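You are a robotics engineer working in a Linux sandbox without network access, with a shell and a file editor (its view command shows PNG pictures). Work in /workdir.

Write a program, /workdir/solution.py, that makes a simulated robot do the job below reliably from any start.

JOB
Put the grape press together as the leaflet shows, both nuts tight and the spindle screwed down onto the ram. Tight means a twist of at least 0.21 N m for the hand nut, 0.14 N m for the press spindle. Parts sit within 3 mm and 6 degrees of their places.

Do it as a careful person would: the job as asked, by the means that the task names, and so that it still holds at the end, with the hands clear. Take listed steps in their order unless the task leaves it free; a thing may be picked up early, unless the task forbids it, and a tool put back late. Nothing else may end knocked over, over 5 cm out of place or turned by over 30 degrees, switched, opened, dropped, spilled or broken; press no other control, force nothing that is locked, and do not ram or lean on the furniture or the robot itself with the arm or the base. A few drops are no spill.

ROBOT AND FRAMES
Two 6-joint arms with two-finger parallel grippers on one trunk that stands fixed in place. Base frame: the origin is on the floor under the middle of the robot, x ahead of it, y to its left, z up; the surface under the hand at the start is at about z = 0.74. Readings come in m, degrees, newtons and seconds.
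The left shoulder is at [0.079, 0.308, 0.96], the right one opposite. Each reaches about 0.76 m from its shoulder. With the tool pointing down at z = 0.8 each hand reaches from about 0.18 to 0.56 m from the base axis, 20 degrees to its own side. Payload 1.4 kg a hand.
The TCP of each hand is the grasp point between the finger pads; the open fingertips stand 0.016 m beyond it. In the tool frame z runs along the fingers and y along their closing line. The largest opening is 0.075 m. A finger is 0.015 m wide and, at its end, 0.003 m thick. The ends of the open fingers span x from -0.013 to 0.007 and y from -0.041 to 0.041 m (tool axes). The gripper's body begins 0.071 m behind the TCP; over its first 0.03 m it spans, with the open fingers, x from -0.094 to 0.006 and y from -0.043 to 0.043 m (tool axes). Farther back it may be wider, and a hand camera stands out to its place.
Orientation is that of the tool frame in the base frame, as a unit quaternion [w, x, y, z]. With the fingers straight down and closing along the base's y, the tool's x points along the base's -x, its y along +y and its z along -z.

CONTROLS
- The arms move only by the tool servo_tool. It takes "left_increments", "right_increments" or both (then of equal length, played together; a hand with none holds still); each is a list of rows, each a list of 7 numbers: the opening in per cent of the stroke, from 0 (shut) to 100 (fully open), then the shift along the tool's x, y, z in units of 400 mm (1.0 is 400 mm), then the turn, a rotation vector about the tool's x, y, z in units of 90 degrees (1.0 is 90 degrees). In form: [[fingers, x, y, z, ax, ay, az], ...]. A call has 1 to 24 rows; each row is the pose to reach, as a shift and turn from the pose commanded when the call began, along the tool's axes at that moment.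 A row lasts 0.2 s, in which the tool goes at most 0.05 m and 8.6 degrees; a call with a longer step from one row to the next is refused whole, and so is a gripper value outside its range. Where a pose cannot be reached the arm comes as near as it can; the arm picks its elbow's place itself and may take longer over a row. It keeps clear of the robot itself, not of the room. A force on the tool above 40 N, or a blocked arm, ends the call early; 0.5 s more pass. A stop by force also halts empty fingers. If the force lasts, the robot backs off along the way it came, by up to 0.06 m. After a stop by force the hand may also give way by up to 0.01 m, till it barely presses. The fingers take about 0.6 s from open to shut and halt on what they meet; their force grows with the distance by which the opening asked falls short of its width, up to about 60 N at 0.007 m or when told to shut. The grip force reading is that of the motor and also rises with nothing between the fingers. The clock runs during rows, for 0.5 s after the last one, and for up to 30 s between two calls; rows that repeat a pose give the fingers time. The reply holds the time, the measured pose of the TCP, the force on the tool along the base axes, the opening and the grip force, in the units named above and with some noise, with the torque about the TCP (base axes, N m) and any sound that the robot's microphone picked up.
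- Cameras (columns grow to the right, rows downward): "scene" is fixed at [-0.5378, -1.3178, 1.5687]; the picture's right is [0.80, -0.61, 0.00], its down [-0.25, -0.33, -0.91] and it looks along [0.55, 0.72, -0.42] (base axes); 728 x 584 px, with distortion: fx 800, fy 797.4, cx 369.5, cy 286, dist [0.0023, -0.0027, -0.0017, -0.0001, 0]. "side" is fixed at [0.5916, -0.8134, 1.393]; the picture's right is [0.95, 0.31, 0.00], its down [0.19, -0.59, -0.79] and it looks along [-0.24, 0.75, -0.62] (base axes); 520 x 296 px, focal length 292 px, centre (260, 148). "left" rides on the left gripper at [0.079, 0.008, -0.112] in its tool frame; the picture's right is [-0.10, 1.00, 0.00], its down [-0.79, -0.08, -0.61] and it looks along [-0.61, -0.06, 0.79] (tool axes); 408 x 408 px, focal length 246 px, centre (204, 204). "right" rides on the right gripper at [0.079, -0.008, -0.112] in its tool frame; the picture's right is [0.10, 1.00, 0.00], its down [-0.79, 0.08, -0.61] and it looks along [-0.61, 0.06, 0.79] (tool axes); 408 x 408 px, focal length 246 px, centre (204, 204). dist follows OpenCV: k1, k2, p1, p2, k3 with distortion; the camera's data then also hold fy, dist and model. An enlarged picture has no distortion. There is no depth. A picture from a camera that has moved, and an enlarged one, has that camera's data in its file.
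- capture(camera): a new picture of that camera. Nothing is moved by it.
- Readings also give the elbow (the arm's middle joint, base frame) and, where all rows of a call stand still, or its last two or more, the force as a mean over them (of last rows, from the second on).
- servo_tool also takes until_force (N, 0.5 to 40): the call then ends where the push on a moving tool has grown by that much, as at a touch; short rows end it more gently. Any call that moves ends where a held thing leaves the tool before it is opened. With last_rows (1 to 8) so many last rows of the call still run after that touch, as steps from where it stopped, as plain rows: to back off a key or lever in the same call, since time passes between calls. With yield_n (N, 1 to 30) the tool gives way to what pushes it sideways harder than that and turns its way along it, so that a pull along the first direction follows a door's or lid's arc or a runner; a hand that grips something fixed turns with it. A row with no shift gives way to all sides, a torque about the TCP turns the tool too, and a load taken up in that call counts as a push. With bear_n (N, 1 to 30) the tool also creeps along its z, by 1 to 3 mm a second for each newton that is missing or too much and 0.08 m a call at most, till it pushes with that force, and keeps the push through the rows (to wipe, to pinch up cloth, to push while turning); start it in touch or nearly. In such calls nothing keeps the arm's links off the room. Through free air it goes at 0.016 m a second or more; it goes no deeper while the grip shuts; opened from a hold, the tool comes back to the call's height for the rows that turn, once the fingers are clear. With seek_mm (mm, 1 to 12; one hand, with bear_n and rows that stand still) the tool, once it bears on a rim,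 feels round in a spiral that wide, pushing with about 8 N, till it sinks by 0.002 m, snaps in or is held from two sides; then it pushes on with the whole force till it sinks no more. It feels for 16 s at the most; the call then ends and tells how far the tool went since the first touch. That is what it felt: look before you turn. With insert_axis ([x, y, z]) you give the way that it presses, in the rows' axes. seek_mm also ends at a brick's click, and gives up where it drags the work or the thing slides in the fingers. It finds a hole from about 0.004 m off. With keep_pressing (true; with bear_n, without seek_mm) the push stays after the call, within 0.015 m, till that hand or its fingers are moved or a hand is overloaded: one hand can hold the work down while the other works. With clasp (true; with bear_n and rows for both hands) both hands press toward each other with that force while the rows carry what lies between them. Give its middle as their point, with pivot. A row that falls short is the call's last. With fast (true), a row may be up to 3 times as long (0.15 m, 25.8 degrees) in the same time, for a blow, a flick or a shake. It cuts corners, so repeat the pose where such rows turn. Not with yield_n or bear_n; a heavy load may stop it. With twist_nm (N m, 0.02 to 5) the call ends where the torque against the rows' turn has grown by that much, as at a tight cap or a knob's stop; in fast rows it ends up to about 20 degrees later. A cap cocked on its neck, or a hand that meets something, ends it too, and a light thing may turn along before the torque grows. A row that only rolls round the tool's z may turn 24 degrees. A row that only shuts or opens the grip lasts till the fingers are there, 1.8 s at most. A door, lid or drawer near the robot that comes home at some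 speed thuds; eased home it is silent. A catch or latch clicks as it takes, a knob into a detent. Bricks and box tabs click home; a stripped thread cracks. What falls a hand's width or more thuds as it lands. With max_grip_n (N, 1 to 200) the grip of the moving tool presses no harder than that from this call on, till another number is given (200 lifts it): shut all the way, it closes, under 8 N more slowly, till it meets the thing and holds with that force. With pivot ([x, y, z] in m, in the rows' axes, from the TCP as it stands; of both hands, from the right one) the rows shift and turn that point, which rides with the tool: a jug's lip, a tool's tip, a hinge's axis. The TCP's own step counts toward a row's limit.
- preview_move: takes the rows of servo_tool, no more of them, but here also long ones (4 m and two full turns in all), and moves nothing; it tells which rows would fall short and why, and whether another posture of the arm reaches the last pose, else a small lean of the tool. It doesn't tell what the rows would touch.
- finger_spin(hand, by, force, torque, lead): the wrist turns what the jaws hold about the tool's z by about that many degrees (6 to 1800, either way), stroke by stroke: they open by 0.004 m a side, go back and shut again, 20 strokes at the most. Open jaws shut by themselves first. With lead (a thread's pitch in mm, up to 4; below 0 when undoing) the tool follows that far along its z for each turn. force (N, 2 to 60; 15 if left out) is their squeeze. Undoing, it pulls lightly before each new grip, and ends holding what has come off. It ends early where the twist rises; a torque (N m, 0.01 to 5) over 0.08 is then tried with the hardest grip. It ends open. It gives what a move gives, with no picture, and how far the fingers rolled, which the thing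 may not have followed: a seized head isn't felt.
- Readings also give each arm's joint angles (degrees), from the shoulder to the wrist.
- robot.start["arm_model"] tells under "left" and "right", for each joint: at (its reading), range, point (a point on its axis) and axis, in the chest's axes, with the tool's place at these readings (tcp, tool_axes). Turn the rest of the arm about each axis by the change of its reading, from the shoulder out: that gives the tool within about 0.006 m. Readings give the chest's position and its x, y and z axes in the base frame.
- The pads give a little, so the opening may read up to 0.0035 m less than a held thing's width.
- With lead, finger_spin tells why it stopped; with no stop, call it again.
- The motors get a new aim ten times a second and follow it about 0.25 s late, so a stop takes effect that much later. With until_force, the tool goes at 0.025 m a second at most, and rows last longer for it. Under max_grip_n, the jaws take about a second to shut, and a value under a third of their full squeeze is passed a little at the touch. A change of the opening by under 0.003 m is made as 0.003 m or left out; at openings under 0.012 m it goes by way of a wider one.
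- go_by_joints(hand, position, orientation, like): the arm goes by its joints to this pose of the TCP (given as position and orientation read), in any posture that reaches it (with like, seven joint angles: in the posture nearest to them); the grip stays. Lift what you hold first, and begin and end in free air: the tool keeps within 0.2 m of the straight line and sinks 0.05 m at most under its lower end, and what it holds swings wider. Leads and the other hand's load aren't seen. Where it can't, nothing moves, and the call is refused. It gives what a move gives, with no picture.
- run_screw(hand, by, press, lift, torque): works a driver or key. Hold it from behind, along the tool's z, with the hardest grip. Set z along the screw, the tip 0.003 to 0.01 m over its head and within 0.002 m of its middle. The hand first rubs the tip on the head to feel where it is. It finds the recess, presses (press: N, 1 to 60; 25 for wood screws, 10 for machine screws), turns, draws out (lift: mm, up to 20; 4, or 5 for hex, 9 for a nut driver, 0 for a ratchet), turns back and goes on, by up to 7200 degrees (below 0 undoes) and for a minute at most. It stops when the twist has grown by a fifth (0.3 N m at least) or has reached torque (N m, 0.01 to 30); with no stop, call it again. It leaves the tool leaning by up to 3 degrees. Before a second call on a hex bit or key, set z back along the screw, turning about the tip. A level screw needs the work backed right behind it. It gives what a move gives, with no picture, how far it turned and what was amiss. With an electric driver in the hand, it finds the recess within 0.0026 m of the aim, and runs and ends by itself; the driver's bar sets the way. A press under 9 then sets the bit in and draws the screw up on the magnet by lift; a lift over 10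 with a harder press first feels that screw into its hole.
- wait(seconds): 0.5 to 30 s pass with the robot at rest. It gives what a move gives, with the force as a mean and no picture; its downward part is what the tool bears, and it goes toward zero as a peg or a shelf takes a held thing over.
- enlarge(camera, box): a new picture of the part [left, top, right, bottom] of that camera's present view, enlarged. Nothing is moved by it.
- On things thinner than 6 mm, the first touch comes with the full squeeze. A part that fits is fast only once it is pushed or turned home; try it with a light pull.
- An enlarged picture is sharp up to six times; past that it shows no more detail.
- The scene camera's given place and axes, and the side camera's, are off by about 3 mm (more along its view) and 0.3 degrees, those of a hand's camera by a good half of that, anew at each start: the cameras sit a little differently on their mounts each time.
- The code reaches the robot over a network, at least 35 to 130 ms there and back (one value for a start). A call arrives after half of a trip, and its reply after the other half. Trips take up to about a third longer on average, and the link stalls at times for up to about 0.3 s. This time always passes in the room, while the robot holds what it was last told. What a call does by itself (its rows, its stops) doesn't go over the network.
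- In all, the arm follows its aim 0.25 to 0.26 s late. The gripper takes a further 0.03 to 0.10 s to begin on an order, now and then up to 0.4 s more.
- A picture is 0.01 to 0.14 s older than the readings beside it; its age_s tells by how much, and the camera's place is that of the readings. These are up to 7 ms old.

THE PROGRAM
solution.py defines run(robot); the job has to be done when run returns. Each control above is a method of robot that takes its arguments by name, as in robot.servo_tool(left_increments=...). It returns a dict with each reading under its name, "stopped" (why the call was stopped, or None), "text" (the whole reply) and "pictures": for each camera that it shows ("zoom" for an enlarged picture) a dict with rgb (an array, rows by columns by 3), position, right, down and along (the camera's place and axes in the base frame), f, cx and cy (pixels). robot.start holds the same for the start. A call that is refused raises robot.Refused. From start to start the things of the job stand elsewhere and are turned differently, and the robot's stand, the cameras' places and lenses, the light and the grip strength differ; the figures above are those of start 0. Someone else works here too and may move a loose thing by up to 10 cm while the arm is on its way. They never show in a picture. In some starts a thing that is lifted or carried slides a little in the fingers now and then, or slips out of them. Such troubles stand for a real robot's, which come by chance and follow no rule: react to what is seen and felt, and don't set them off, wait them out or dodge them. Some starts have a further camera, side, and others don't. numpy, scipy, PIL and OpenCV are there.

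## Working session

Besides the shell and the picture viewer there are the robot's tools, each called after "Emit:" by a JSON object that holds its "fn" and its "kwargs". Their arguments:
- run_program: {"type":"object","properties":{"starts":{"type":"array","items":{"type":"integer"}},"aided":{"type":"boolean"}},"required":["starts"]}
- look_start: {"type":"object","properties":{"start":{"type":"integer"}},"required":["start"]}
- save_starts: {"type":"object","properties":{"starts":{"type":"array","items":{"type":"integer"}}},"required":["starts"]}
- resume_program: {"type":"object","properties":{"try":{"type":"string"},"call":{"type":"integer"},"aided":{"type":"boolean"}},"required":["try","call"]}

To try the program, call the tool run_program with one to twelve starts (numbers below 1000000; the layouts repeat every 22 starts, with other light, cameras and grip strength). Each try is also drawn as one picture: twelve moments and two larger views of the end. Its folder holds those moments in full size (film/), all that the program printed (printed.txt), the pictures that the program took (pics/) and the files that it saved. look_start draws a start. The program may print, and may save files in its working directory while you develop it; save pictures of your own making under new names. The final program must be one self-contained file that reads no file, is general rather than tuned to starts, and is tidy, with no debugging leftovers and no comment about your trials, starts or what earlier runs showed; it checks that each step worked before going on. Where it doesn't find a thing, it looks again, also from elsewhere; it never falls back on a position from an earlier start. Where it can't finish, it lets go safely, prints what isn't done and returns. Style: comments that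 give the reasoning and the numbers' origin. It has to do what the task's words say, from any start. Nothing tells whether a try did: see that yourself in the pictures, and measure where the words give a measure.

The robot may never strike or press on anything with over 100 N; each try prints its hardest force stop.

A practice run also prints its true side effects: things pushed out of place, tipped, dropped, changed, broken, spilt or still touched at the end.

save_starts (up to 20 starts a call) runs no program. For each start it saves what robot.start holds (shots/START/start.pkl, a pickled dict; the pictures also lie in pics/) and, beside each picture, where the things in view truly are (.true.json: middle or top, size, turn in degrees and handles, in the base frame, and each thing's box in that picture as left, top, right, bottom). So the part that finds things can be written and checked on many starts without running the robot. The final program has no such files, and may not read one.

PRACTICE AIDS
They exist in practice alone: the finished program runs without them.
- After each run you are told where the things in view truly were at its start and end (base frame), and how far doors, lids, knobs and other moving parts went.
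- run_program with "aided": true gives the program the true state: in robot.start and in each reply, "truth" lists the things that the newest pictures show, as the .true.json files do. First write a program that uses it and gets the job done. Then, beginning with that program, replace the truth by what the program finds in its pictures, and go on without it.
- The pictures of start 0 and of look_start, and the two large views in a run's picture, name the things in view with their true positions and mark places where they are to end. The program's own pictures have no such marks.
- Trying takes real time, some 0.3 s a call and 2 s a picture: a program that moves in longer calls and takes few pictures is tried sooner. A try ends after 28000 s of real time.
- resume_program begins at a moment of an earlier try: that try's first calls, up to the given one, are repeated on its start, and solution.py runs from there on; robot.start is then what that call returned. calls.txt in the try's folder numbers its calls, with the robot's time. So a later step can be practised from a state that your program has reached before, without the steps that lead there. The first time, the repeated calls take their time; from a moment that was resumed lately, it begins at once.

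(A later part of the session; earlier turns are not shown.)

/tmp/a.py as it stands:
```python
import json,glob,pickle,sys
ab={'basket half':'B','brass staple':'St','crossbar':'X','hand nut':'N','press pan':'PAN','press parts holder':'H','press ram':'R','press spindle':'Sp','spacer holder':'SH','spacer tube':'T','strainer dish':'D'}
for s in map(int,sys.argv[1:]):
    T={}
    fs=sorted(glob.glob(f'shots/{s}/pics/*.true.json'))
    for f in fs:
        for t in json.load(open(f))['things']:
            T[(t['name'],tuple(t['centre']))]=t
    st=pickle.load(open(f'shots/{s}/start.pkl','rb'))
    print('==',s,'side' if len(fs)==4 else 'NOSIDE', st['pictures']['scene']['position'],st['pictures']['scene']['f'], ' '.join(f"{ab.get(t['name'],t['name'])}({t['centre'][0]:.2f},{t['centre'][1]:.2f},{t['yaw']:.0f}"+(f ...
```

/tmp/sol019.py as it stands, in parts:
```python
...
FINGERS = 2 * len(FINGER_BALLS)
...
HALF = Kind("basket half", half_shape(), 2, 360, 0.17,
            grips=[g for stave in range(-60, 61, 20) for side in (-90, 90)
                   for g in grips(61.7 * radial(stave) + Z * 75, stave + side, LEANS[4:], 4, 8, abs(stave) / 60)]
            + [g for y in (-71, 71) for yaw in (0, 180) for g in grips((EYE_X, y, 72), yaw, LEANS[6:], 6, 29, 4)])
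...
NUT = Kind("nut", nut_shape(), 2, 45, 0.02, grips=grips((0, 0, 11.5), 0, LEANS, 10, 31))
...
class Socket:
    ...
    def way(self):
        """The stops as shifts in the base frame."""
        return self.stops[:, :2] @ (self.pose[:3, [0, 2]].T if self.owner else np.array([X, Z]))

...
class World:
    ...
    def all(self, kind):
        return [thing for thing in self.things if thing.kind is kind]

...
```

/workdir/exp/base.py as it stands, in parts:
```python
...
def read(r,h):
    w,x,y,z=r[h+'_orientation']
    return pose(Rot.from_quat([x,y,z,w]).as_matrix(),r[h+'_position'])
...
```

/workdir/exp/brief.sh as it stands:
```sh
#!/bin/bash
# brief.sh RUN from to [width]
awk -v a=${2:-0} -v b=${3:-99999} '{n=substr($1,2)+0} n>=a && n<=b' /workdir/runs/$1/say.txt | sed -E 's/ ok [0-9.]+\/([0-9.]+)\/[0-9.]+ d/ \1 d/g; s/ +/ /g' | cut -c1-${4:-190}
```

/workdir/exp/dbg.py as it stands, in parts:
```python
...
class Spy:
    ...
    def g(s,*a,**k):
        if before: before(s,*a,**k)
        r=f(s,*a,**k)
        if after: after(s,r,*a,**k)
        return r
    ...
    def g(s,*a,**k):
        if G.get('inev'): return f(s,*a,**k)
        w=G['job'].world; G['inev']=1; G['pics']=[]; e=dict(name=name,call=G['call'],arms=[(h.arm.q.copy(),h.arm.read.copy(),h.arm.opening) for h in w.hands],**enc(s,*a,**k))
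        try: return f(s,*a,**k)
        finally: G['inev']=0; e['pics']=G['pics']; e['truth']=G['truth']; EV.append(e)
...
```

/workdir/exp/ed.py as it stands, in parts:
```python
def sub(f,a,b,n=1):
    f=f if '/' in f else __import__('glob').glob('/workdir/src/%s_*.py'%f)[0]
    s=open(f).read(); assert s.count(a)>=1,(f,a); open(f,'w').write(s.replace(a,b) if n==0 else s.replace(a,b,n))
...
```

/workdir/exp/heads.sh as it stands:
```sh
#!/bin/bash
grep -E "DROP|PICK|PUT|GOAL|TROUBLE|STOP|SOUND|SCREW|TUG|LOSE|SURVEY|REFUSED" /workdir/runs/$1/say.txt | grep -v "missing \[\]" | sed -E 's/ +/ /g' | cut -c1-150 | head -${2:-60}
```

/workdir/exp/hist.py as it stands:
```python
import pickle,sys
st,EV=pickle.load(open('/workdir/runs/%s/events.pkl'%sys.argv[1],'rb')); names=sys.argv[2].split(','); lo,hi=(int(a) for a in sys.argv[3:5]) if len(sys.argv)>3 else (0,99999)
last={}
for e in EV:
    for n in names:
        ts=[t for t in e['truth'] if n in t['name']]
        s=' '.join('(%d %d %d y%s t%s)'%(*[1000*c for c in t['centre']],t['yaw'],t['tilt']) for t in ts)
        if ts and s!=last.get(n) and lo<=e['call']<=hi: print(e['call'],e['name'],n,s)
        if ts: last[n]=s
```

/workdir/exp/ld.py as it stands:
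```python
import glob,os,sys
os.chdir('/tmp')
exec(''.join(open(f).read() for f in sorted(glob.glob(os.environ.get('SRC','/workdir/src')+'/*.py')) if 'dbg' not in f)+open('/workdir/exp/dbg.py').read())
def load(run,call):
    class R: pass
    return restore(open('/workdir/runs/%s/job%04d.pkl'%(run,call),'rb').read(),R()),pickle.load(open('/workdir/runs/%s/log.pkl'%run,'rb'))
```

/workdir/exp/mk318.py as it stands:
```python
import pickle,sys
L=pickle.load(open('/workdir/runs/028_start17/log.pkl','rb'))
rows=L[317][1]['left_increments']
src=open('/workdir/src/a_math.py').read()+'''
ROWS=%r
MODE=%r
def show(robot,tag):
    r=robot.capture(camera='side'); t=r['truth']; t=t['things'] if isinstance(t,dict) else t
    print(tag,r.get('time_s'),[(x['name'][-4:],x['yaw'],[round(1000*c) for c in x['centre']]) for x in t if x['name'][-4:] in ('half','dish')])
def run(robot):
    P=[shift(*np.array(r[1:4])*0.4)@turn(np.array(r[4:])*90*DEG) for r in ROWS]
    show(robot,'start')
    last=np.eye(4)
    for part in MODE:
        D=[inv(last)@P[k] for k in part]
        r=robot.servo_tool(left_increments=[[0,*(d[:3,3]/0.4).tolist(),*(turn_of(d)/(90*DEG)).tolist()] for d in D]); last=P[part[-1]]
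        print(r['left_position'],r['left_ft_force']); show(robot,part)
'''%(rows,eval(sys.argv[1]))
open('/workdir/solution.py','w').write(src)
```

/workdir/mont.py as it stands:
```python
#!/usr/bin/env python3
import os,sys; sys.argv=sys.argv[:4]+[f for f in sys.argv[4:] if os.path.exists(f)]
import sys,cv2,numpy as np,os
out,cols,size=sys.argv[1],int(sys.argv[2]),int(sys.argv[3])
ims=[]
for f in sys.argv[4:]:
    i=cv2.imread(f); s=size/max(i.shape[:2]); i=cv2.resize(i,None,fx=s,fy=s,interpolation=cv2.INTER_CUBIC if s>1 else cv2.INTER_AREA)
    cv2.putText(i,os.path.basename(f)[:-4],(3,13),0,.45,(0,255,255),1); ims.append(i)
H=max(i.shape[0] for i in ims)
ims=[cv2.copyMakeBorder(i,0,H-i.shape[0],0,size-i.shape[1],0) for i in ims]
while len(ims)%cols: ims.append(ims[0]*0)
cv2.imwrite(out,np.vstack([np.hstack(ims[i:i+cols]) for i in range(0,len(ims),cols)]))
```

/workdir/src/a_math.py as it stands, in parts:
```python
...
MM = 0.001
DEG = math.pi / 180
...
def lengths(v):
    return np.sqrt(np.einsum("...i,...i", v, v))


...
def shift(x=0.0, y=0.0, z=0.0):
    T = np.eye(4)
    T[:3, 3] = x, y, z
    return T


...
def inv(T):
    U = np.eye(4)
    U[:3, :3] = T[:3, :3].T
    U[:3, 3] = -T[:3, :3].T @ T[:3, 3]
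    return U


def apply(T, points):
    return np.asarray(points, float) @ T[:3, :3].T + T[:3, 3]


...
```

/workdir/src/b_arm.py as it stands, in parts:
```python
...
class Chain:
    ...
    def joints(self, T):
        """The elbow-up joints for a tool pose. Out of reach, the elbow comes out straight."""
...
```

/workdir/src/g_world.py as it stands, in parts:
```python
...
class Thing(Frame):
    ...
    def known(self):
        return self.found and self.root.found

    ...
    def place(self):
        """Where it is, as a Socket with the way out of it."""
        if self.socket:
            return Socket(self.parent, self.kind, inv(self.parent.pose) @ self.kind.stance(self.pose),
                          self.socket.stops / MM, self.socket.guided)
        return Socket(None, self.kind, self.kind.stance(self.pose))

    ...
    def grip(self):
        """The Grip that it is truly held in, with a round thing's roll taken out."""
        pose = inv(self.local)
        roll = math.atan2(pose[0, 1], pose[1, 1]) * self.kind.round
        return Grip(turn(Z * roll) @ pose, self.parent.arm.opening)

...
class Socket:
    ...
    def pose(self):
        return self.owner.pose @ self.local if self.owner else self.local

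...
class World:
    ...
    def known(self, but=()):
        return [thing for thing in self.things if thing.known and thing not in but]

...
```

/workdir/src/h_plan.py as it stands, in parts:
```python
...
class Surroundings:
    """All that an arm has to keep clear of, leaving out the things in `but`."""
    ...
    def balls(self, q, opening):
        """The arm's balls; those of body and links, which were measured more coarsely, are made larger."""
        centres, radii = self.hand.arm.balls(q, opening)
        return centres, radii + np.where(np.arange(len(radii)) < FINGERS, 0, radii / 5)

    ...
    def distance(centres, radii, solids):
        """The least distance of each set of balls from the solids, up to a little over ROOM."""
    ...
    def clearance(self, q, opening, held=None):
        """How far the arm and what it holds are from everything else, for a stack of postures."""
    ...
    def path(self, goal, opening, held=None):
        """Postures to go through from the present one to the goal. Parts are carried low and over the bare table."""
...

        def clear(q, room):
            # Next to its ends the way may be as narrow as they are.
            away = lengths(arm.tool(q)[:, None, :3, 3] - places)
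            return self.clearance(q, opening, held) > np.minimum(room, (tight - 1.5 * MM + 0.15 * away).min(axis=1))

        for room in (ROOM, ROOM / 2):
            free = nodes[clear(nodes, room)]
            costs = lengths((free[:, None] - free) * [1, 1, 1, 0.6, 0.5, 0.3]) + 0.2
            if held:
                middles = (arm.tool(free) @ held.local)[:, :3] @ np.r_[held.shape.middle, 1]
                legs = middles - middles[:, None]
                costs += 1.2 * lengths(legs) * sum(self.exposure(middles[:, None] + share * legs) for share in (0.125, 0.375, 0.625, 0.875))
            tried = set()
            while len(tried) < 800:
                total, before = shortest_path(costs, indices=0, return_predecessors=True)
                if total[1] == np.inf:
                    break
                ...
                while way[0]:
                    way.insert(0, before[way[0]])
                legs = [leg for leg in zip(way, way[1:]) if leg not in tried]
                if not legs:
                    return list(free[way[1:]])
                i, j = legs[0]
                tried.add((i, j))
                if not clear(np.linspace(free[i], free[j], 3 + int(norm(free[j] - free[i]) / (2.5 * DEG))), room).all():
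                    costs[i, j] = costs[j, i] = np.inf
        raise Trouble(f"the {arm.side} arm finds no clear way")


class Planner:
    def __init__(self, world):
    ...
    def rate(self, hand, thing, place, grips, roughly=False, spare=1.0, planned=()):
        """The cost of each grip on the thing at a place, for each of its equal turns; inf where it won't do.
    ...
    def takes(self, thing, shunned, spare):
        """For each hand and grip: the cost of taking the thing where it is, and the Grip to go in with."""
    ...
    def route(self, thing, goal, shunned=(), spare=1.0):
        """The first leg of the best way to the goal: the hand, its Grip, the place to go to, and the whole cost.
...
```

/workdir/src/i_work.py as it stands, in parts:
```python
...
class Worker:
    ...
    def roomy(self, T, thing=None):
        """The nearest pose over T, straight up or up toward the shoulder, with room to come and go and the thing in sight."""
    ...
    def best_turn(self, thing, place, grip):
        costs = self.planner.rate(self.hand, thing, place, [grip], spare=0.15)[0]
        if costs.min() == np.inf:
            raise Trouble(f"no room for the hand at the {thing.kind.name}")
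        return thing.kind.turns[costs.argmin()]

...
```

```bash
cd /workdir; python3 exp/mk318.py "[list(range(11))]"
```

```text
(no output)
```

Emit:
{"fn": "resume_program", "kwargs": {"try": "028_start17", "call": 317, "aided": true}}

```text
start 17: the program ran to its end; ended at 413 s after 3 calls; force stops 0; side effects: bp staple0 is still touched; picture: runs/031_start17/film.png
truly, at the start (base frame, m): press pan middle [0.37, 0.149, 0.825], turned -86.0 degrees; strainer dish middle [0.276, 0.421, 0.748], turned 107.0 degrees; basket half middle [0.478, 0.369, 0.782], turned 98.0 degrees; basket half middle [0.46, 0.462, 0.782], turned 90.0 degrees; brass staple middle [0.589, -0.033, 0.759], turned 44.0 degrees; spacer tube middle [0.365, 0.572, 0.812], turned -106.0 degrees; brass staple middle [0.2, -0.109, 0.759], turned 93.0 degrees; spacer tube middle [0.432, 0.552, 0.812], turned -106.0 degrees; press ram middle [0.346, -0.114, 0.79], turned -86.0 degrees; crossbar middle [0.366, -0.334, 0.751], turned 85.0 degrees; hand nut middle [0.453, -0.313, 0.749], turned 160.0 degrees; hand nut middle [0.71, -0.149, 0.749], turned 69.0 degrees; press spindle middle [0.254, -0.09, 0.757], turned 46.0 degrees; press parts holder middle [0.495, -0.12, 0.76], turned -90.0 degrees; spacer holder middle [0.398, 0.562, 0.765], turned -106.0 degrees
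truly, at the end (base frame, m): press pan middle [0.37, 0.149, 0.825], turned -86.0 degrees; strainer dish middle [0.381, 0.154, 0.761], turned -45.0 degrees; basket half middle [0.387, 0.123, 0.796], turned -74.0 degrees; basket half middle [0.374, 0.184, 0.795], turned 106.0 degrees; brass staple middle [0.445, 0.154, 0.855], turned 91.0 degrees; spacer tube middle [0.365, 0.572, 0.812], turned -106.0 degrees; brass staple middle [0.2, -0.109, 0.759], turned 93.0 degrees; spacer tube middle [0.432, 0.552, 0.812], turned -106.0 degrees; press ram middle [0.346, -0.114, 0.79], turned -86.0 degrees; crossbar middle [0.366, -0.334, 0.751], turned 85.0 degrees; hand nut middle [0.453, -0.313, 0.749], turned 160.0 degrees; hand nut middle [0.71, -0.149, 0.749], turned 69.0 degrees; press spindle middle [0.254, -0.09, 0.757], turned 46.0 degrees; press leaflet middle [0.734, 0.175, 0.873], turned -91.0 degrees; press parts holder middle [0.495, -0.12, 0.76], turned -90.0 degrees; spacer holder middle [0.398, 0.562, 0.765], turned -106.0 degrees
start None [('dish', -51.0, [385, 149, 761]), ('half', -86.0, [387, 117, 795]), ('half', 93.0, [383, 182, 795])]
[0.4558, 0.1538, 0.8896] [1.6, -0.7, -1.8]
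[0, 1, 2, 3, 4, 5, 6, 7, 8, 9, 10] None [('dish', -45.0, [381, 154, 761]), ('half', -74.0, [387, 123, 796]), ('half', 106.0, [374, 184, 795])]
```

```bash
cd /workdir; ls runs/031_start17/film runs/031_start17; tail -4 runs/031_start17/calls.txt; python3 - <<'E'
import pickle,numpy as np
L=pickle.load(open('/workdir/runs/028_start17/log.pkl','rb'))
np.set_printoptions(suppress=True,linewidth=150)
r=np.array(L[317][1]['left_increments']); print(np.round(r*[1,400,400,400,90,90,90],1)); print(L[317][2]['text'])
E
```

```text
runs/031_start17:
calls.txt
film
film.png
pics
printed.txt
solution.py

runs/031_start17/film:
00_410s.png
01_410s.png
02_410s.png
03_410s.png
04_410s.png
05_410s.png
06_413s.png
07_413s.png
08_413s.png
09_413s.png
10_413s.png
11_413s.png
317 410.0 s enlarge
318 410.0 s capture
319 412.8 s servo_tool
320 412.8 s capture
[[   0.     2.7    2.3    3.1   -0.     0.    -0.2]
 [   0.     7.4    9.7  -19.1   -3.1    1.4   -4.6]
 [   0.    14.6   15.6  -42.2   -6.2    2.6   -9. ]
 [   0.    24.4   19.9  -65.9   -9.4    3.7  -13.3]
 [   0.    36.7   22.8  -90.   -12.7    4.5  -17.7]
 [   0.    51.6   24.2 -114.   -16.1    5.2  -21.9]
 [   0.    69.    24.1 -137.7  -19.5    5.6  -26.1]
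 [   0.    88.7   22.5 -160.9  -23.     5.9  -30.3]
 [   0.   110.7   19.6 -183.2  -26.6    5.9  -34.3]
 [   0.   134.9   15.5 -204.4  -30.2    5.8  -38.3]
 [   0.   134.9   15.5 -204.4  -30.2    5.8  -38.3]]
time_s: 413.1
left_position: [0.4527, 0.1547, 0.888]
left_orientation: [0.297, 0.04, 0.953, 0.037]
left_ft_force: [-0.4, -0.7, -1.4]
left_ft_torque: [0.0, 0.0, 0.0]
left_opening: 0.0309
left_grasp_force: 51.8
left_joint angles: [25.2, 17.5, 0.0, 109.5, 21.9, 106.5, 15.8]
left_elbow: [0.15, 0.2581, 1.2121]
right_position: [0.1525, -0.4661, 1.0295]
right_orientation: [0.059, 0.51, 0.857, -0.038]
right_ft_force: [0.5, -1.2, -0.1]
right_ft_torque: [-0.02, 0.04, -0.04]
right_opening: 0.0102
right_grasp_force: 0.1
right_joint angles: [-60.8, -14.3, 0.0, 104.9, 81.5, 90.4, 0.7]
right_elbow: [0.0379, -0.2611, 1.2161]
left joints allow a turn about the tool's z of: [140.0, -100.0]
chest position: [0.0001, -0.0001, 0.96]
chest axes: [[1.0, 0.0, 0.0], [0.0, 1.0, 0.0], [0.0, 0.0, 1.0]]
```

```bash
cd /workdir; sed -i "s|^    show(robot,'start')|    w,*v=robot.start['left_orientation']; R=turn(unit(np.array(v))*2*math.atan2(norm(v),w))[:3,:3]; P=[shift(*R.T@Z*LIFT*min(1,k/7))@p for k,p in enumerate(P)]\n    show(robot,'start')|; s|^MODE=%r|MODE=%r\nLIFT=%r|; s|eval(sys.argv\[1\]))|eval(sys.argv[1]),float(sys.argv[2]))|" exp/mk318.py; python3 exp/mk318.py "[list(range(11)),[10]]" 0.035; tail -14 solution.py | cut -c1-200
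```

```text
MODE=[[0, 1, 2, 3, 4, 5, 6, 7, 8, 9, 10], [10]]
LIFT=0.035
def show(robot,tag):
    r=robot.capture(camera='side'); t=r['truth']; t=t['things'] if isinstance(t,dict) else t
    print(tag,r.get('time_s'),[(x['name'][-4:],x['yaw'],[round(1000*c) for c in x['centre']]) for x in t if x['name'][-4:] in ('half','dish')])
def run(robot):
    P=[shift(*np.array(r[1:4])*0.4)@turn(np.array(r[4:])*90*DEG) for r in ROWS]
    w,*v=robot.start['left_orientation']; R=turn(unit(np.array(v))*2*math.atan2(norm(v),w))[:3,:3]; P=[shift(*R.T@Z*LIFT*min(1,k/7))@p for k,p in enumerate(P)]
    show(robot,'start')
    last=np.eye(4)
    for part in MODE:
        D=[inv(last)@P[k] for k in part]
        r=robot.servo_tool(left_increments=[[0,*(d[:3,3]/0.4).tolist(),*(turn_of(d)/(90*DEG)).tolist()] for d in D]); last=P[part[-1]]
        print(r['left_position'],r['left_ft_force']); show(robot,part)
```

Emit:
{"fn": "resume_program", "kwargs": {"try": "028_start17", "call": 317, "aided": true}}

```text
start 17: the program ran to its end; ended at 414 s after 5 calls; force stops 0; side effects: bp staple0 is still touched; picture: runs/032_start17/film.png
truly, at the start (base frame, m): press pan middle [0.37, 0.149, 0.825], turned -86.0 degrees; strainer dish middle [0.276, 0.421, 0.748], turned 107.0 degrees; basket half middle [0.478, 0.369, 0.782], turned 98.0 degrees; basket half middle [0.46, 0.462, 0.782], turned 90.0 degrees; brass staple middle [0.589, -0.033, 0.759], turned 44.0 degrees; spacer tube middle [0.365, 0.572, 0.812], turned -106.0 degrees; brass staple middle [0.2, -0.109, 0.759], turned 93.0 degrees; spacer tube middle [0.432, 0.552, 0.812], turned -106.0 degrees; press ram middle [0.346, -0.114, 0.79], turned -86.0 degrees; crossbar middle [0.366, -0.334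, 0.751], turned 85.0 degrees; hand nut middle [0.453, -0.313, 0.749], turned 160.0 degrees; hand nut middle [0.71, -0.149, 0.749], turned 69.0 degrees; press spindle middle [0.254, -0.09, 0.757], turned 46.0 degrees; press parts holder middle [0.495, -0.12, 0.76], turned -90.0 degrees; spacer holder middle [0.398, 0.562, 0.765], turned -106.0 degrees
truly, at the end (base frame, m): press pan middle [0.37, 0.149, 0.825], turned -86.0 degrees; strainer dish middle [0.385, 0.149, 0.761], turned -51.0 degrees; basket half middle [0.387, 0.117, 0.795], turned -86.0 degrees; basket half middle [0.383, 0.182, 0.795], turned 93.0 degrees; brass staple middle [0.459, 0.151, 0.906], turned 91.0 degrees; spacer tube middle [0.365, 0.572, 0.812], turned -106.0 degrees; brass staple middle [0.2, -0.109, 0.759], turned 93.0 degrees; spacer tube middle [0.432, 0.552, 0.812], turned -106.0 degrees; press ram middle [0.346, -0.114, 0.79], turned -86.0 degrees; crossbar middle [0.366, -0.334, 0.751], turned 85.0 degrees; hand nut middle [0.453, -0.313, 0.749], turned 160.0 degrees; hand nut middle [0.71, -0.149, 0.749], turned 69.0 degrees; press spindle middle [0.254, -0.09, 0.757], turned 46.0 degrees; press leaflet middle [0.734, 0.175, 0.873], turned -91.0 degrees; press parts holder middle [0.495, -0.12, 0.76], turned -90.0 degrees
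start None [('dish', -51.0, [385, 149, 761]), ('half', -86.0, [387, 117, 795]), ('half', 93.0, [383, 182, 795])]
[0.4518, 0.1578, 0.9206] [0.1, 0.1, -1.8]
[0, 1, 2, 3, 4, 5, 6, 7, 8, 9, 10] None [('dish', -51.0, [385, 149, 761]), ('half', -86.0, [387, 117, 795]), ('half', 93.0, [383, 182, 795])]
[0.4491, 0.1598, 0.9201] [-0.9, -0.3, -0.9]
[10] None [('dish', -51.0, [385, 149, 761]), ('half', -86.0, [387, 117, 795]), ('half', 93.0, [383, 182, 795])]
```

```bash
cd /workdir; python3 /tmp/a.py 16; exp/heads.sh 028_start16 200 | tail -42 | cut -c1-110; exp/brief.sh 028_start16 940 985 170
```

```text
== 16 side [ 0.0999 -0.8892  1.0735] 643.0 B(0.46,0.45,-146) B(0.47,0.24,81) St(0.23,-0.33,14) St(0.34,-0.44,25) X(0.22,-0.12,100) N(0.40,-0.35,-108) N(0.61,-0.13,146) PAN(0.47,0.05,-11) H(0.49,-0.22,-90) R(0.37,-0.16,100) Sp(0.32,-0.34,42,t73,z0.757) SH(0.27,0.43,-101) T(0.24,0.44,-101) T(0.30,0.42,-101) D(0.27,0.29,-103)
[721] PICK right nut at [ 402.4 -351.8 749. ] cost 0.5 t=963
[733] PUT right nut pan [575.1 44.8 895. ] t=975
[734] STOP stopped in row 8 (right hand): the held thing left the tool; the commanded pose is now the measured
[734] TROUBLE the right arm was stopped: stopped in row 8 (right hand): the held thing left the tool; the comm
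[736] LOSE nut [ 394. -171.9 788.4]
[736] GOAL nut
[740] PICK right nut at [ 616.9 -134.1 748.7] cost 0.5 t=985
[752] PUT right nut pan [574.6 44.4 895.1] t=1034
[796] SCREW left nut lean 50 [ 30. -75.] t=1074
[948] GOAL nut
[950] PICK right nut at [ 346.1 -153.8 744.7] cost 7.6 t=1431
[953] LOSE nut [ 346.1 -153.8 744.7]
[954] TROUBLE the nut isn't seen where it should be
[955] GOAL nut
[959] PICK right nut at [ 356.6 -235.1 744.5] cost 7.6 t=1444
[977] PUT right nut None [390.6 242.3 756. ] t=1498
[977] TROUBLE the right arm finds no clear way
[979] GOAL nut
[979] PUT right nut None [390.6 242.3 756. ] t=1530
[979] TROUBLE the right arm finds no clear way
[981] GOAL nut
[981] PUT right nut None [390.6 242.3 756. ] t=1561
[981] TROUBLE the right arm finds no clear way
[983] GOAL nut
[983] PUT right nut None [390.6 242.3 756. ] t=1593
[983] TROUBLE the right arm finds no clear way
[985] GOAL nut
[985] PUT right nut None [390.6 242.3 756. ] t=1624
[985] TROUBLE the right arm finds no clear way
[987] GOAL nut
[987] PUT right nut None [390.6 242.3 756. ] t=1656
[987] TROUBLE the right arm finds no clear way
[989] GOAL nut
[989] PUT right nut None [390.6 242.3 756. ] t=1688
[989] TROUBLE the right arm finds no clear way
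[991] GOAL nut
[991] PUT right nut None [390.6 242.3 756. ] t=1719
[991] TROUBLE the right arm finds no clear way
[993] GOAL nut
[993] PUT right nut None [390.6 242.3 756. ] t=1751
[993] TROUBLE the right arm finds no clear way
[993] PUT right nut None [ 354.7 -235. 757.9] t=1751
[940] twist 45 False [-26. -10. 18.] (2.4 1.9 -1.2|-0.4 -1.1 1.6)
[941] twist 45 False [-19. -11. 22.] (2.6 2.0 -1.1|-0.5 -1.0 2.4)
[942] twist 45 False [-14. -14. 40.] (2.6 1.8 -1.2|-0.6 -0.9 2.5)
[943] twist 45 False [18. 12. 57.] (2.7 1.8 -1.0|-0.7 -1.0 2.4)
[948] study pan no 0.01/0.89/0.70 d0.0, nut 0.87 d0.3, z:pan no 0.01/0.96/0.70 d0.0, z:nut 0.84 d0.2 miss(0.5 -0.6 0.4|-0.1 0.2 0.0) err[ 1.4 0.6 -0.7] t0
[948] GOAL nut
[948] SURVEY missing []
[950] travel 2 (-0.2 0.6 4.7|0.7 -0.4 0.1)
[950] PICK right nut at [ 346.1 -153.8 744.7] cost 7.6 t=1431
[952] travel 2 (-2.4 -4.4 -1.7|-0.3 0.7 -0.5)
[953] LOSE nut [ 346.1 -153.8 744.7]
[954] study nut GONE 0.99/0.09/0.01 d0.0 tilt180
[954] TROUBLE the nut isn't seen where it should be
[955] GOAL nut
[956] travel 1 (0.1 0.2 3.5|0.3 -0.7 0.2)
[958] fallen nut 3s (697, 67, 843, 149) (696, 66, 843, 148) (696, 66, 843, 149) true (573, 46, 897, 0) (355, -232, 749, 180)
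[959] confirm nut True 1.00/0.96/1.00 z 0.84/1.00 [ 356. -235. 745.] tilt 178 [ 1.3 -3.1 -3.7] 
[959] SURVEY missing []
[959] PICK right nut at [ 356.6 -235.1 744.5] cost 7.6 t=1444
[960] travel 1 (2.1 2.4 -0.4|0.2 -0.2 -0.2)
[962] study nut 0.89 d5.0, z:nut 0.85 d0.3 tilt180
[967] settle (1.3 1.3 -1.5|0.1 -0.4 0.4) 4 (1.4 0.4 0.2|0.1 -0.2 0.0)
[969] study nut 0.91 d0.3, z:nut 0.86 d0.1 tilt180
[969] settle (1.5 1.2 0.1|0.3 -0.2 0.0) 0 (1.5 1.2 0.1|0.3 -0.2 0.0)
[973] settle (1.0 -1.2 -0.5|0.4 -0.6 -0.2) 3 (-0.8 -0.4 -0.9|-0.2 0.4 -0.1)
[977] study nut 0.92 d0.5, z:nut 0.91 d0.1 tilt179
[977] held (1.1 -0.2 -5.2|-0.8 -7.1 -0.6) open 30.4 tilt 33
[977] PUT right nut None [390.6 242.3 756. ] t=1498
[977] TROUBLE the right arm finds no clear way
[979] GOAL nut
[979] SURVEY missing []
[979] PUT right nut None [390.6 242.3 756. ] t=1530
[979] TROUBLE the right arm finds no clear way
[981] GOAL nut
[981] SURVEY missing []
[981] PUT right nut None [390.6 242.3 756. ] t=1561
[981] TROUBLE the right arm finds no clear way
[983] GOAL nut
[983] SURVEY missing []
[983] PUT right nut None [390.6 242.3 756. ] t=1593
[983] TROUBLE the right arm finds no clear way
[985] GOAL nut
[985] SURVEY missing []
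[985] PUT right nut None [390.6 242.3 756. ] t=1624
[985] TROUBLE the right arm finds no clear way
```

```bash
cd /workdir; export OMP_NUM_THREADS=1 OPENBLAS_NUM_THREADS=1; cat > /tmp/t.py <<'E'
exec(open('/workdir/exp/ld.py').read())
job,L=load('028_start16',979); G['job']=job; w=job.world; h=w.hands[1]; arm=h.arm
names=np.array(['fing']*FINGERS+['body']*16+['roll']*2+['stalk']*6+['cam']+['up']*3+['fore']*6+['wrist']*2)
nut=[t for t in w.things if t.held][0]; goal=[g.start for g in job.steps[6] if not g.tight][0]
t0=time.time(); hand,grip,place,total=job.planner.route(nut,goal,[],1); print(time.time()-t0,place.pose[:3]*[1,1,1,1000],total)
W=job.workers[h]; spin=W.best_turn(nut,place,nut.grip); T=W.roomy(shift(*place.way[0])@place.pose@spin@nut.grip.pose); q=arm.joints(T); S=Surroundings(w,h)
print(q/DEG,h.q/DEG,S.clearance(np.array([q,h.q]),0.03,nut)/MM)
c,r=S.balls(q,0.03)
for t in w.known([nut]):
    D=t.shape.distance(apply(inv(t.pose),c))-r
    if D.min()<0.06: print(t.kind.name,'%.0f'%(D.min()/MM),names[D.argmin()],c[D.argmin()]/MM)
print((w.trunk[0].distance(apply(inv(w.trunk[1]),c))-r).min()/MM)
for hh in w.hands: print(job.planner.rate(hh,nut,goal,NUT.grips).min(axis=1))
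E
python3 /tmp/t.py; exp/brief.sh 028_start16 734 741 170
```

```text
13.228461742401123 [[  0.   -0.9   0.5 390.6]
 [  0.    0.5   0.9 242.3]
 [ -1.    0.    0.  756. ]] 8.855946605402167
[ 65.7  61.   79.2 -19.6  19.9 -23.3] [ 31.6  48.8  95.6  60.   23.1 -42.5] [24.9 24.3]
pan 38 cam [321.2 106.5 789.1]
spacer tube 35 cam [321.2 106.5 789.1]
48.9638402934909
[2.4 1.9 1.4 0.9 0.4 0.1 0.1 0.2 0.3 0.4 0.5 0.6 1.1 4.6 5.4 8.6 inf inf inf inf 2.6 2.7 4.4 inf inf inf inf inf inf inf inf]
[2.4 1.8 1.5 1.4 2.1 inf inf 0.6 0.4 0.5 0.6 0.7 1.8 4.4 5.5 inf inf inf inf inf 2.7 3.  4.3 inf inf inf inf inf inf inf inf]
[734] STOP stopped in row 8 (right hand): the held thing left the tool; the commanded pose is now the measured one
[734] TROUBLE the right arm was stopped: stopped in row 8 (right hand): the held thing left the tool; the commanded pose is now the measured one
[736] LOSE nut [ 394. -171.9 788.4]
[736] GOAL nut
[737] travel 1 (-0.7 1.0 -0.6|-0.1 0.2 0.1)
[739] fallen nut 4s (514, 30, 898, 108) (513, 29, 899, 112) (515, 30, 898, 117) true (615, -132, 749, 0) (345, -152, 749, 180)
[740] confirm nut True 1.00/0.99/1.00 z 0.83/1.00 [ 347. -154. 745.] tilt 178 [ 1.7 -1.7 -3.6] 
[740] SURVEY missing []
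[740] PICK right nut at [ 616.9 -134.1 748.7] cost 0.5 t=985
[741] travel 1 (-2.4 1.4 -1.0|-0.4 0.3 -0.4)
```

```bash
cd /workdir; export OMP_NUM_THREADS=1 OPENBLAS_NUM_THREADS=1; cat exp/ed.py; cp -r src old/src028; python3 - <<'E'
exec(open('/workdir/exp/ed.py').read())
sub('h','''                    costs[i, j] = costs[j, i] = np.inf
''','''                    costs[i, j] = costs[j, i] = np.inf
                    # Legs that begin and end near these two postures are likely to be blocked as well.
                    alike = np.outer(*np.exp(-(apart[[i, j]] / 0.35) ** 2))
                    costs += 0.3 * (alike + alike.T)
''')
sub('h','''            costs = lengths((free[:, None] - free) * [1, 1, 1, 0.6, 0.5, 0.3]) + 0.2
''','''            apart = lengths((free[:, None] - free) * [1, 1, 1, 0.6, 0.5, 0.3])
            costs = apart + 0.2
''')
E
cat > /tmp/t.py <<'E'
exec(open('/workdir/exp/ld.py').read())
job,L=load('028_start16',979); G['job']=job; w=job.world; h=w.hands[1]; arm=h.arm
nut=[t for t in w.things if t.held][0]
q=np.array([ 65.7,  61.,   79.2, -19.6,  19.9, -23.3])*DEG; S=Surroundings(w,h)
n=[0]; c0=S.clearance
def cl(q,*a,**k): n[0]+=1; return c0(q,*a,**k)
S.clearance=cl
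t0=time.time()
try: print(np.array(S.path(q,0.03,nut))/DEG)
except Trouble: pass
print(time.time()-t0,n)
E
python3 /tmp/t.py
```

```text
def sub(f,a,b,n=1):
    f=f if '/' in f else __import__('glob').glob('/workdir/src/%s_*.py'%f)[0]
    s=open(f).read(); assert s.count(a)>=1,(f,a); open(f,'w').write(s.replace(a,b) if n==0 else s.replace(a,b,n))
def cut(f,a,b,new):
    f=f if '/' in f else __import__('glob').glob('/workdir/src/%s_*.py'%f)[0]
    s=open(f).read(); i=s.index(a); j=s.index(b,i) if b else len(s); open(f,'w').write(s[:i]+new+s[j:])
[[ 48.7   9.9 112.4  40.2  21.5 -32.9]
 [ 65.7  16.  104.2   0.4  19.9 -23.3]
 [ 65.7  61.   79.2 -19.6  19.9 -23.3]]
9.486346006393433 [436]
```

```bash
cd /workdir; export OMP_NUM_THREADS=1 OPENBLAS_NUM_THREADS=1; for p in "0.5 0.3" "0.35 1.0" "0.5 1.0"; do set -- $p; sed -i -E "s|apart\[\[i, j\]\] / [0-9.]+\)|apart[[i, j]] / $1)|; s|costs \+= [0-9.]+ \* \(alike|costs += $2 * (alike|" src/h_plan.py; echo $p; python3 /tmp/t.py; done; exp/heads.sh 028_start36 200 | cut -c1-120 | head -40
```

```text
0.5 0.3
[[ 48.7   9.9 112.4  40.2  21.5 -32.9]
 [ 65.7  16.  104.2   0.4  19.9 -23.3]
 [ 65.7  61.   79.2 -19.6  19.9 -23.3]]
6.152459144592285 [264]
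0.35 1.0
[[ 48.7   9.9 112.4  40.2  21.5 -32.9]
 [ 65.7  16.  104.2   0.4  19.9 -23.3]
 [ 65.7  61.   79.2 -19.6  19.9 -23.3]]
3.85701847076416 [174]
0.5 1.0
[[ 48.7   9.9  75.4  77.2  21.5 -32.9]
 [ 70.   55.7  56.8  33.9  28.3 -16.7]
 [ 65.7  61.   79.2 -19.6  19.9 -23.3]]
2.2198081016540527 [102]
[62] GOAL strainer dish
[63] PICK left strainer dish at [354.3 149. 748.5] cost 0.0 t=127
[79] PUT left strainer dish pan [413.3 -89.5 752.3] t=143
[81] DROP strainer dish [392.3 -29.9 804.1] of 265.0 169.0
[83] TROUBLE dropped
[85] LOSE strainer dish [395.7 -32.8 808.1]
[85] GOAL strainer dish
[106] PICK right strainer dish at [393.2 -28.6 773.2] cost 0.0 t=223
[119] PUT right strainer dish pan [414. -88.9 752.6] t=246
[144] GOAL basket half
[145] PICK left basket half at [643.8 357.1 782.3] cost 0.3 t=271
[160] PUT left basket half None [400.7 91.9 740. ] t=285
[180] PICK right basket half at [433.8 72.7 781.9] cost 1.0 t=311
[192] PUT right basket half pan [414.2 -89. 752.7] t=324
[194] DROP basket half [463. 21.3 845.6] of 204.0 80.0
[196] TROUBLE dropped
[198] LOSE basket half [463.8 22.9 848.1]
[198] GOAL basket half
[204] PICK left basket half at [623.3 153.1 782.3] cost 0.6 t=342
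[224] PUT left basket half None [413.1 174.3 740. ] t=395
[244] PICK left basket half at [429.8 144.9 783.1] cost 1.0 t=418
[258] PUT left basket half pan [414.7 -90.3 752.8] t=436
[260] DROP basket half [460.5 -32.9 886.3] of 264.0 218.0
[262] TROUBLE dropped
[264] LOSE basket half [465.6 -35.7 889.7]
[264] GOAL basket half
[269] PICK right basket half at [414. -20.5 780.9] cost 1.5 t=455
[282] PUT right basket half None [ 564.3 -398.1 740. ] t=511
[304] PICK right basket half at [ 535.1 -415.3 782.1] cost 1.0 t=549
[318] PUT right basket half pan [413.7 -89.7 752.9] t=566
[359] GOAL basket half
[359] TROUBLE no basket half can be brought to its place
[360] GOAL basket half
[360] TROUBLE no basket half can be brought to its place
[361] GOAL basket half
[361] TROUBLE no basket half can be brought to its place
[362] GOAL basket half
[362] TROUBLE no basket half can be brought to its place
[363] GOAL basket half
[363] TROUBLE no basket half can be brought to its place
```

```bash
cd /workdir; export OMP_NUM_THREADS=1 OPENBLAS_NUM_THREADS=1; sed -i -E "s|apart\[\[i, j\]\] / [0-9.]+\)|apart[[i, j]] / 0.35)|; s|costs \+= [0-9.]+ \* \(alike|costs += 0.8 * (alike|" src/h_plan.py; python3 exp/hist.py 028_start36 half,pan 190 400 | tail -22;  exp/brief.sh 028_start36 196 204 170 | grep -v travel; exp/brief.sh 028_start36 264 269 170| grep -v travel; cat > /tmp/t.py <<'E'
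exec(open('/workdir/exp/ld.py').read())
job,L=load('028_start36',359); G['job']=job; w=job.world
for t in w.all(HALF): print(t.known,t.socket,t.pose[:3]*[1,1,1,1000],t.middle/MM,t.lost_at)
t=[t for t in w.all(HALF) if not t.socket][0]
for h in w.hands: print(job.planner.rate(h,t,t.place,HALF.grips,True).min(),job.planner.rate(h,t,t.place,HALF.grips).min())
print(min(c for c,g in job.planner.takes(t,[],0.5)))
E
python3 /tmp/t.py; ls runs/028_start36/film; python3 mont.py mine/m.png 2 700 runs/028_start36/film/11_*.png runs/028_start36/ov0357.jpg
```

```text
190 glance half (639 151 782 y-177.0 t0) (448 76 807 y-30.0 t0)
201 look half (639 151 782 y-177.0 t0) (528 33 773 y-91.0 t90)
222 glance half (642 152 817 y-174.0 t4) (528 33 773 y-91.0 t90)
226 study half (451 145 813 y-60.0 t2) (528 33 773 y-91.0 t90)
229 study half (447 146 811 y-60.0 t1) (528 33 773 y-91.0 t90)
234 study half (443 147 790 y-61.0 t0) (528 33 773 y-91.0 t90)
241 study half (443 147 782 y-61.0 t0) (528 33 773 y-91.0 t90)
256 glance half (445 148 807 y-62.0 t0) (528 33 773 y-91.0 t90)
266 look half (426 -20 780 y83.0 t90) (529 35 773 y-88.0 t90)
280 glance half (429 -13 815 y69.0 t88) (529 35 773 y-88.0 t90)
286 study half (552 -411 817 y-150.0 t2) (529 35 773 y-88.0 t90)
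289 study half (550 -414 812 y-150.0 t1) (529 35 773 y-88.0 t90)
294 study half (548 -415 790 y-151.0 t1) (529 35 773 y-88.0 t90)
301 study half (549 -414 782 y-151.0 t0) (529 35 773 y-88.0 t90)
316 glance half (548 -413 807 y-149.0 t1) (529 35 773 y-88.0 t90)
322 study half (464 -96 896 y-1.0 t1) (529 35 773 y-88.0 t90)
325 study half (471 -90 891 y-1.0 t0) (529 35 773 y-88.0 t90)
328 study half (472 -88 824 y-1.0 t0) (529 35 773 y-88.0 t90)
334 study half (472 -90 810 y-1.0 t0) (529 35 773 y-88.0 t90)
340 study half (459 -90 810 y-1.0 t0) (529 35 773 y-88.0 t90)
346 study half (459 -89 798 y-1.0 t0) (529 35 773 y-88.0 t90)
356 study half (460 -89 795 y-1.0 t0) (529 35 773 y-88.0 t90)
[196] TROUBLE dropped
[198] LOSE basket half [463.8 22.9 848.1]
[198] GOAL basket half
[203] fallen basket half 195s (508, 40, 777, 90) (509, 37, 776, 89) (502, 38, 782, 85) true (639, 151, 782, 0) (528, 33, 773, 90)
[204] confirm basket half True 0.96/0.95/1.00 z 0.97/1.00 [515. 33. 771.] tilt 90 [-12.8 0.3 -2. ] 
[204] SURVEY missing []
[204] PICK left basket half at [623.3 153.1 782.3] cost 0.6 t=342
[264] LOSE basket half [465.6 -35.7 889.7]
[264] GOAL basket half
[268] fallen basket half 173s (482, 48, 808, 53) (487, 46, 807, 129) (495, 41, 801, 104) true (426, -20, 780, 90) (529, 35, 773, 90)
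[269] confirm basket half True 0.87/0.93/0.99 z 0.96/0.94 [414. -21. 779.] tilt 90 [-12. -0.6 -1.1] 
[269] SURVEY missing []
[269] PICK right basket half at [414. -20.5 780.9] cost 1.5 t=455
True None [[  0.   -0.1   1.  471.8]
 [ -0.2   1.    0.1  39.7]
 [ -1.   -0.2  -0.  804.4]] [514.3  36.4 770.8] [0.5 0.  0.8]
True <__main__.Socket object at 0x7f4b54c560d0> [[  1.    0.    0.  415. ]
 [ -0.    1.    0.  -88.7]
 [ -0.   -0.    1.  752.8]] [448.9 -89.  795.2] None
inf inf
inf inf
inf
00_0s.png
01_25s.png
02_54s.png
03_82s.png
04_107s.png
05_143s.png
06_193s.png
07_259s.png
08_328s.png
09_414s.png
10_538s.png
11_663s.png
```

View /workdir/mine/m.png

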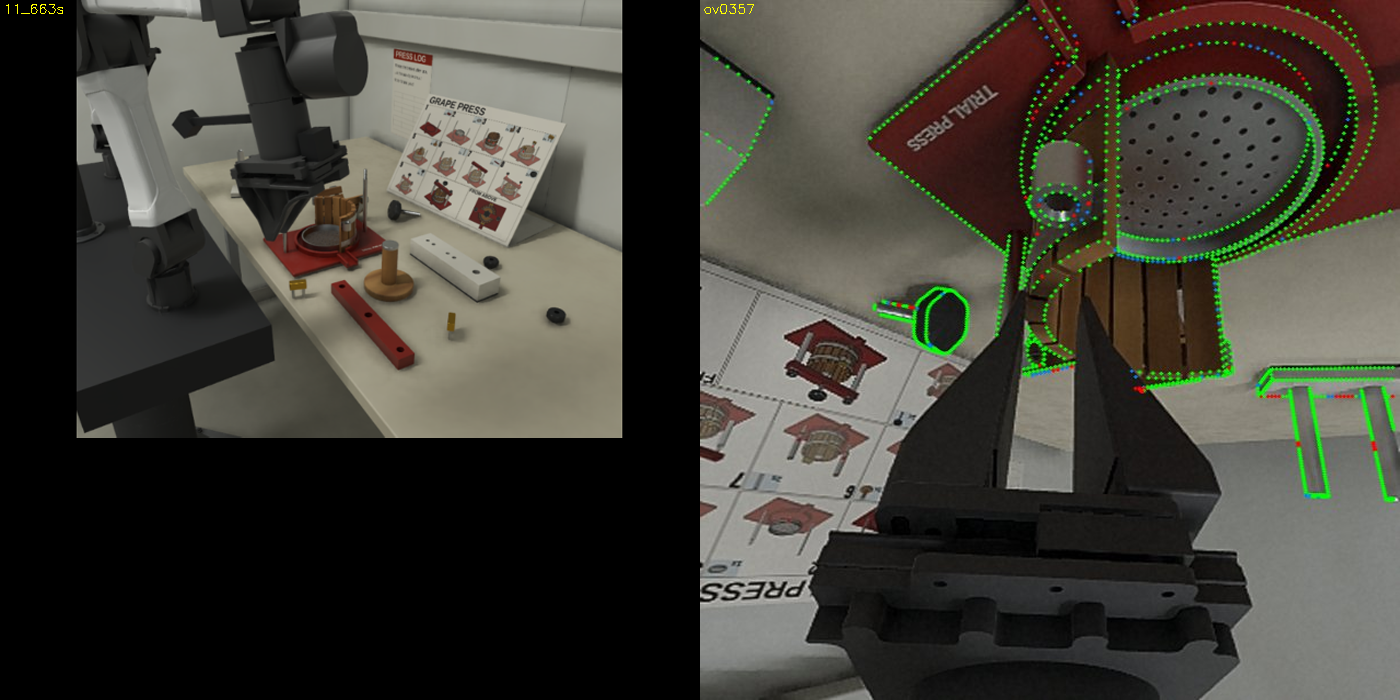

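```bash
cd /workdir; cat exp/t_plan.py; sed -n '/^# Sizes\|^ROD_X/,/^def leaflet_shape/p' src/c_shapes.py | head -120; grep -n "^def \|^class " src/c_shapes.py
```

```text
exec(open('/workdir/exp/t_det.py').read().split('class Fake')[0])
def truth(s):
    T={}
    for k in (s,s+22):
        for f in glob.glob(f'/workdir/shots/{k}/pics/*.true.json'):
            for x in json.load(open(f))['things']:
                if not any(t['name']==x['name'] and norm(np.subtract(t['centre'],x['centre']))<.02 for t in T.values()): T[len(T)]=x
    return list(T.values())
def pose_of(t):
    kind=NAMES[t['name']]; c=np.array(CEN[kind])*MM if kind in CEN else kind.shape.middle
    rest=min(kind.rests,key=lambda r:abs(math.acos(np.clip(r[2,2],-1,1))/DEG-t['tilt']))
    P=turn(Z*t['yaw']*DEG)@rest
    d=np.array(t['centre'])-apply(P,c); d[2]=TABLE
    return shift(*d)@P
class R: pass
def world_of(s):
    r=R(); r.start=pickle.load(open(f'/workdir/shots/{s}/start.pkl','rb')); w=World(r)
    park=np.array([50,-14.46,107.1,77.36,0,0])*DEG
    for h in w.hands: h.arm.q=park*[h.arm.sign,1,1,1,1,1]
    T=sorted(truth(s),key=lambda t:KINDS.index(NAMES[t['name']]))
    for t in T:
        kind=NAMES[t['name']]; th=next(x for x in w.all(kind) if not x.known); P=pose_of(t); so=None
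        if 45<t['tilt']<120:
            V=[(View.of(p),camera_pose(p)) for k in (s,s+22) for c,p in pickle.load(open(f'/workdir/shots/{k}/start.pkl','rb'))['pictures'].items() if c in('side','scene')]
            def sc(Q): return sum((lambda e,c:(e+c).max())(*scan(v,kind.shape,inv(C)@Q,3)) for v,C in V)
            P=max((pose_of(dict(t,yaw=y)) for y in range(0,360,6)),key=sc)
        if kind is TUBE:
            P[2,3]=TABLE+.016
            if w.one(TUBE_STAND).known: so=min(w.racks[:2],key=lambda r:norm(r.pose[:3,3]-P[:3,3]))
        w.suppose(th,P,so); th.found=True
    if not w.one(LEAFLET).known:
        p=w.one(PAN).pose[:3,3]; H=w.one(HOLDER)
    return w
if __name__=='__main__':
  for s in map(int,sys.argv[1:]):
    w=world_of(s); pl=Planner(w); out=[]; t0=time.time(); pan=w.one(PAN)
    for step in leaflet_steps(w):
        for goal in sorted(step, key=lambda goal: -apply(goal.pose, goal.kind.shape.middle)[0]):
            thread=goal; goal=getattr(goal,"start",goal)
            def cost(t):
                try: return pl.route(t,goal)[3]
                except Trouble: return 1e9
            c=[t for t in w.all(goal.kind) if t.root is not pan]
            th=min(c,key=lambda t:cost(t) if t.known else 2e9) if len(c)>1 else c[0]; o=''
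            if not th.known: out.append('?'); continue
            try:
                for leg in range(4):
                    hand,g,place,c=pl.route(th,goal); lean=math.atan2(-(inv(placed(0,0,0,0))@g.pose)[:3,0]@Z,-g.pose[2,2])/DEG
                    o+='%s%d%s%s'%(hand.arm.side[0],round(lean),'m'*(g.square is not g),'/%.1f'%c if not leg else '')+(' ' if place is goal else 'r>' if place.owner else '>' if place.pose[2,2]>.99 else '_>')
                    w.suppose(th,place.pose,place if place.owner else None)
                    if place is goal: break
                if thread is not goal:
                    h,g,a=pl.strokes(th,thread); o+='[%s%d,%d] '%(h.arm.side[0],round(math.atan2(-g.pose[2,0],-g.pose[2,2])/DEG),(a[0]-a[-1])/DEG+.5)
            except Trouble as e: o+='FAIL '; w.suppose(th,goal.pose,goal)
            out.append(goal.kind.name.split()[-1][:3].upper()+':'+o)
    print(s,'%.0fs'%(time.time()-t0),''.join(out),flush=True)
13:def radial(degrees):
18:class Outline(NamedTuple):
31:class Shape:
181:def pan_shape():
197:def dish_shape():
206:def sieve_shape():
215:def half_shape():
239:def staple_shape():
248:def ram_shape():
257:def tube_shape():
265:def bar_shape():
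274:def nut_shape():
285:def spindle_shape():
296:def stand_shape(half_x, half_y, top):
303:def tube_stand_shape():
310:def holder_shape():
318:def leaflet_shape():
331:def fingers_shape(opening):
344:def trunk_shape():
```

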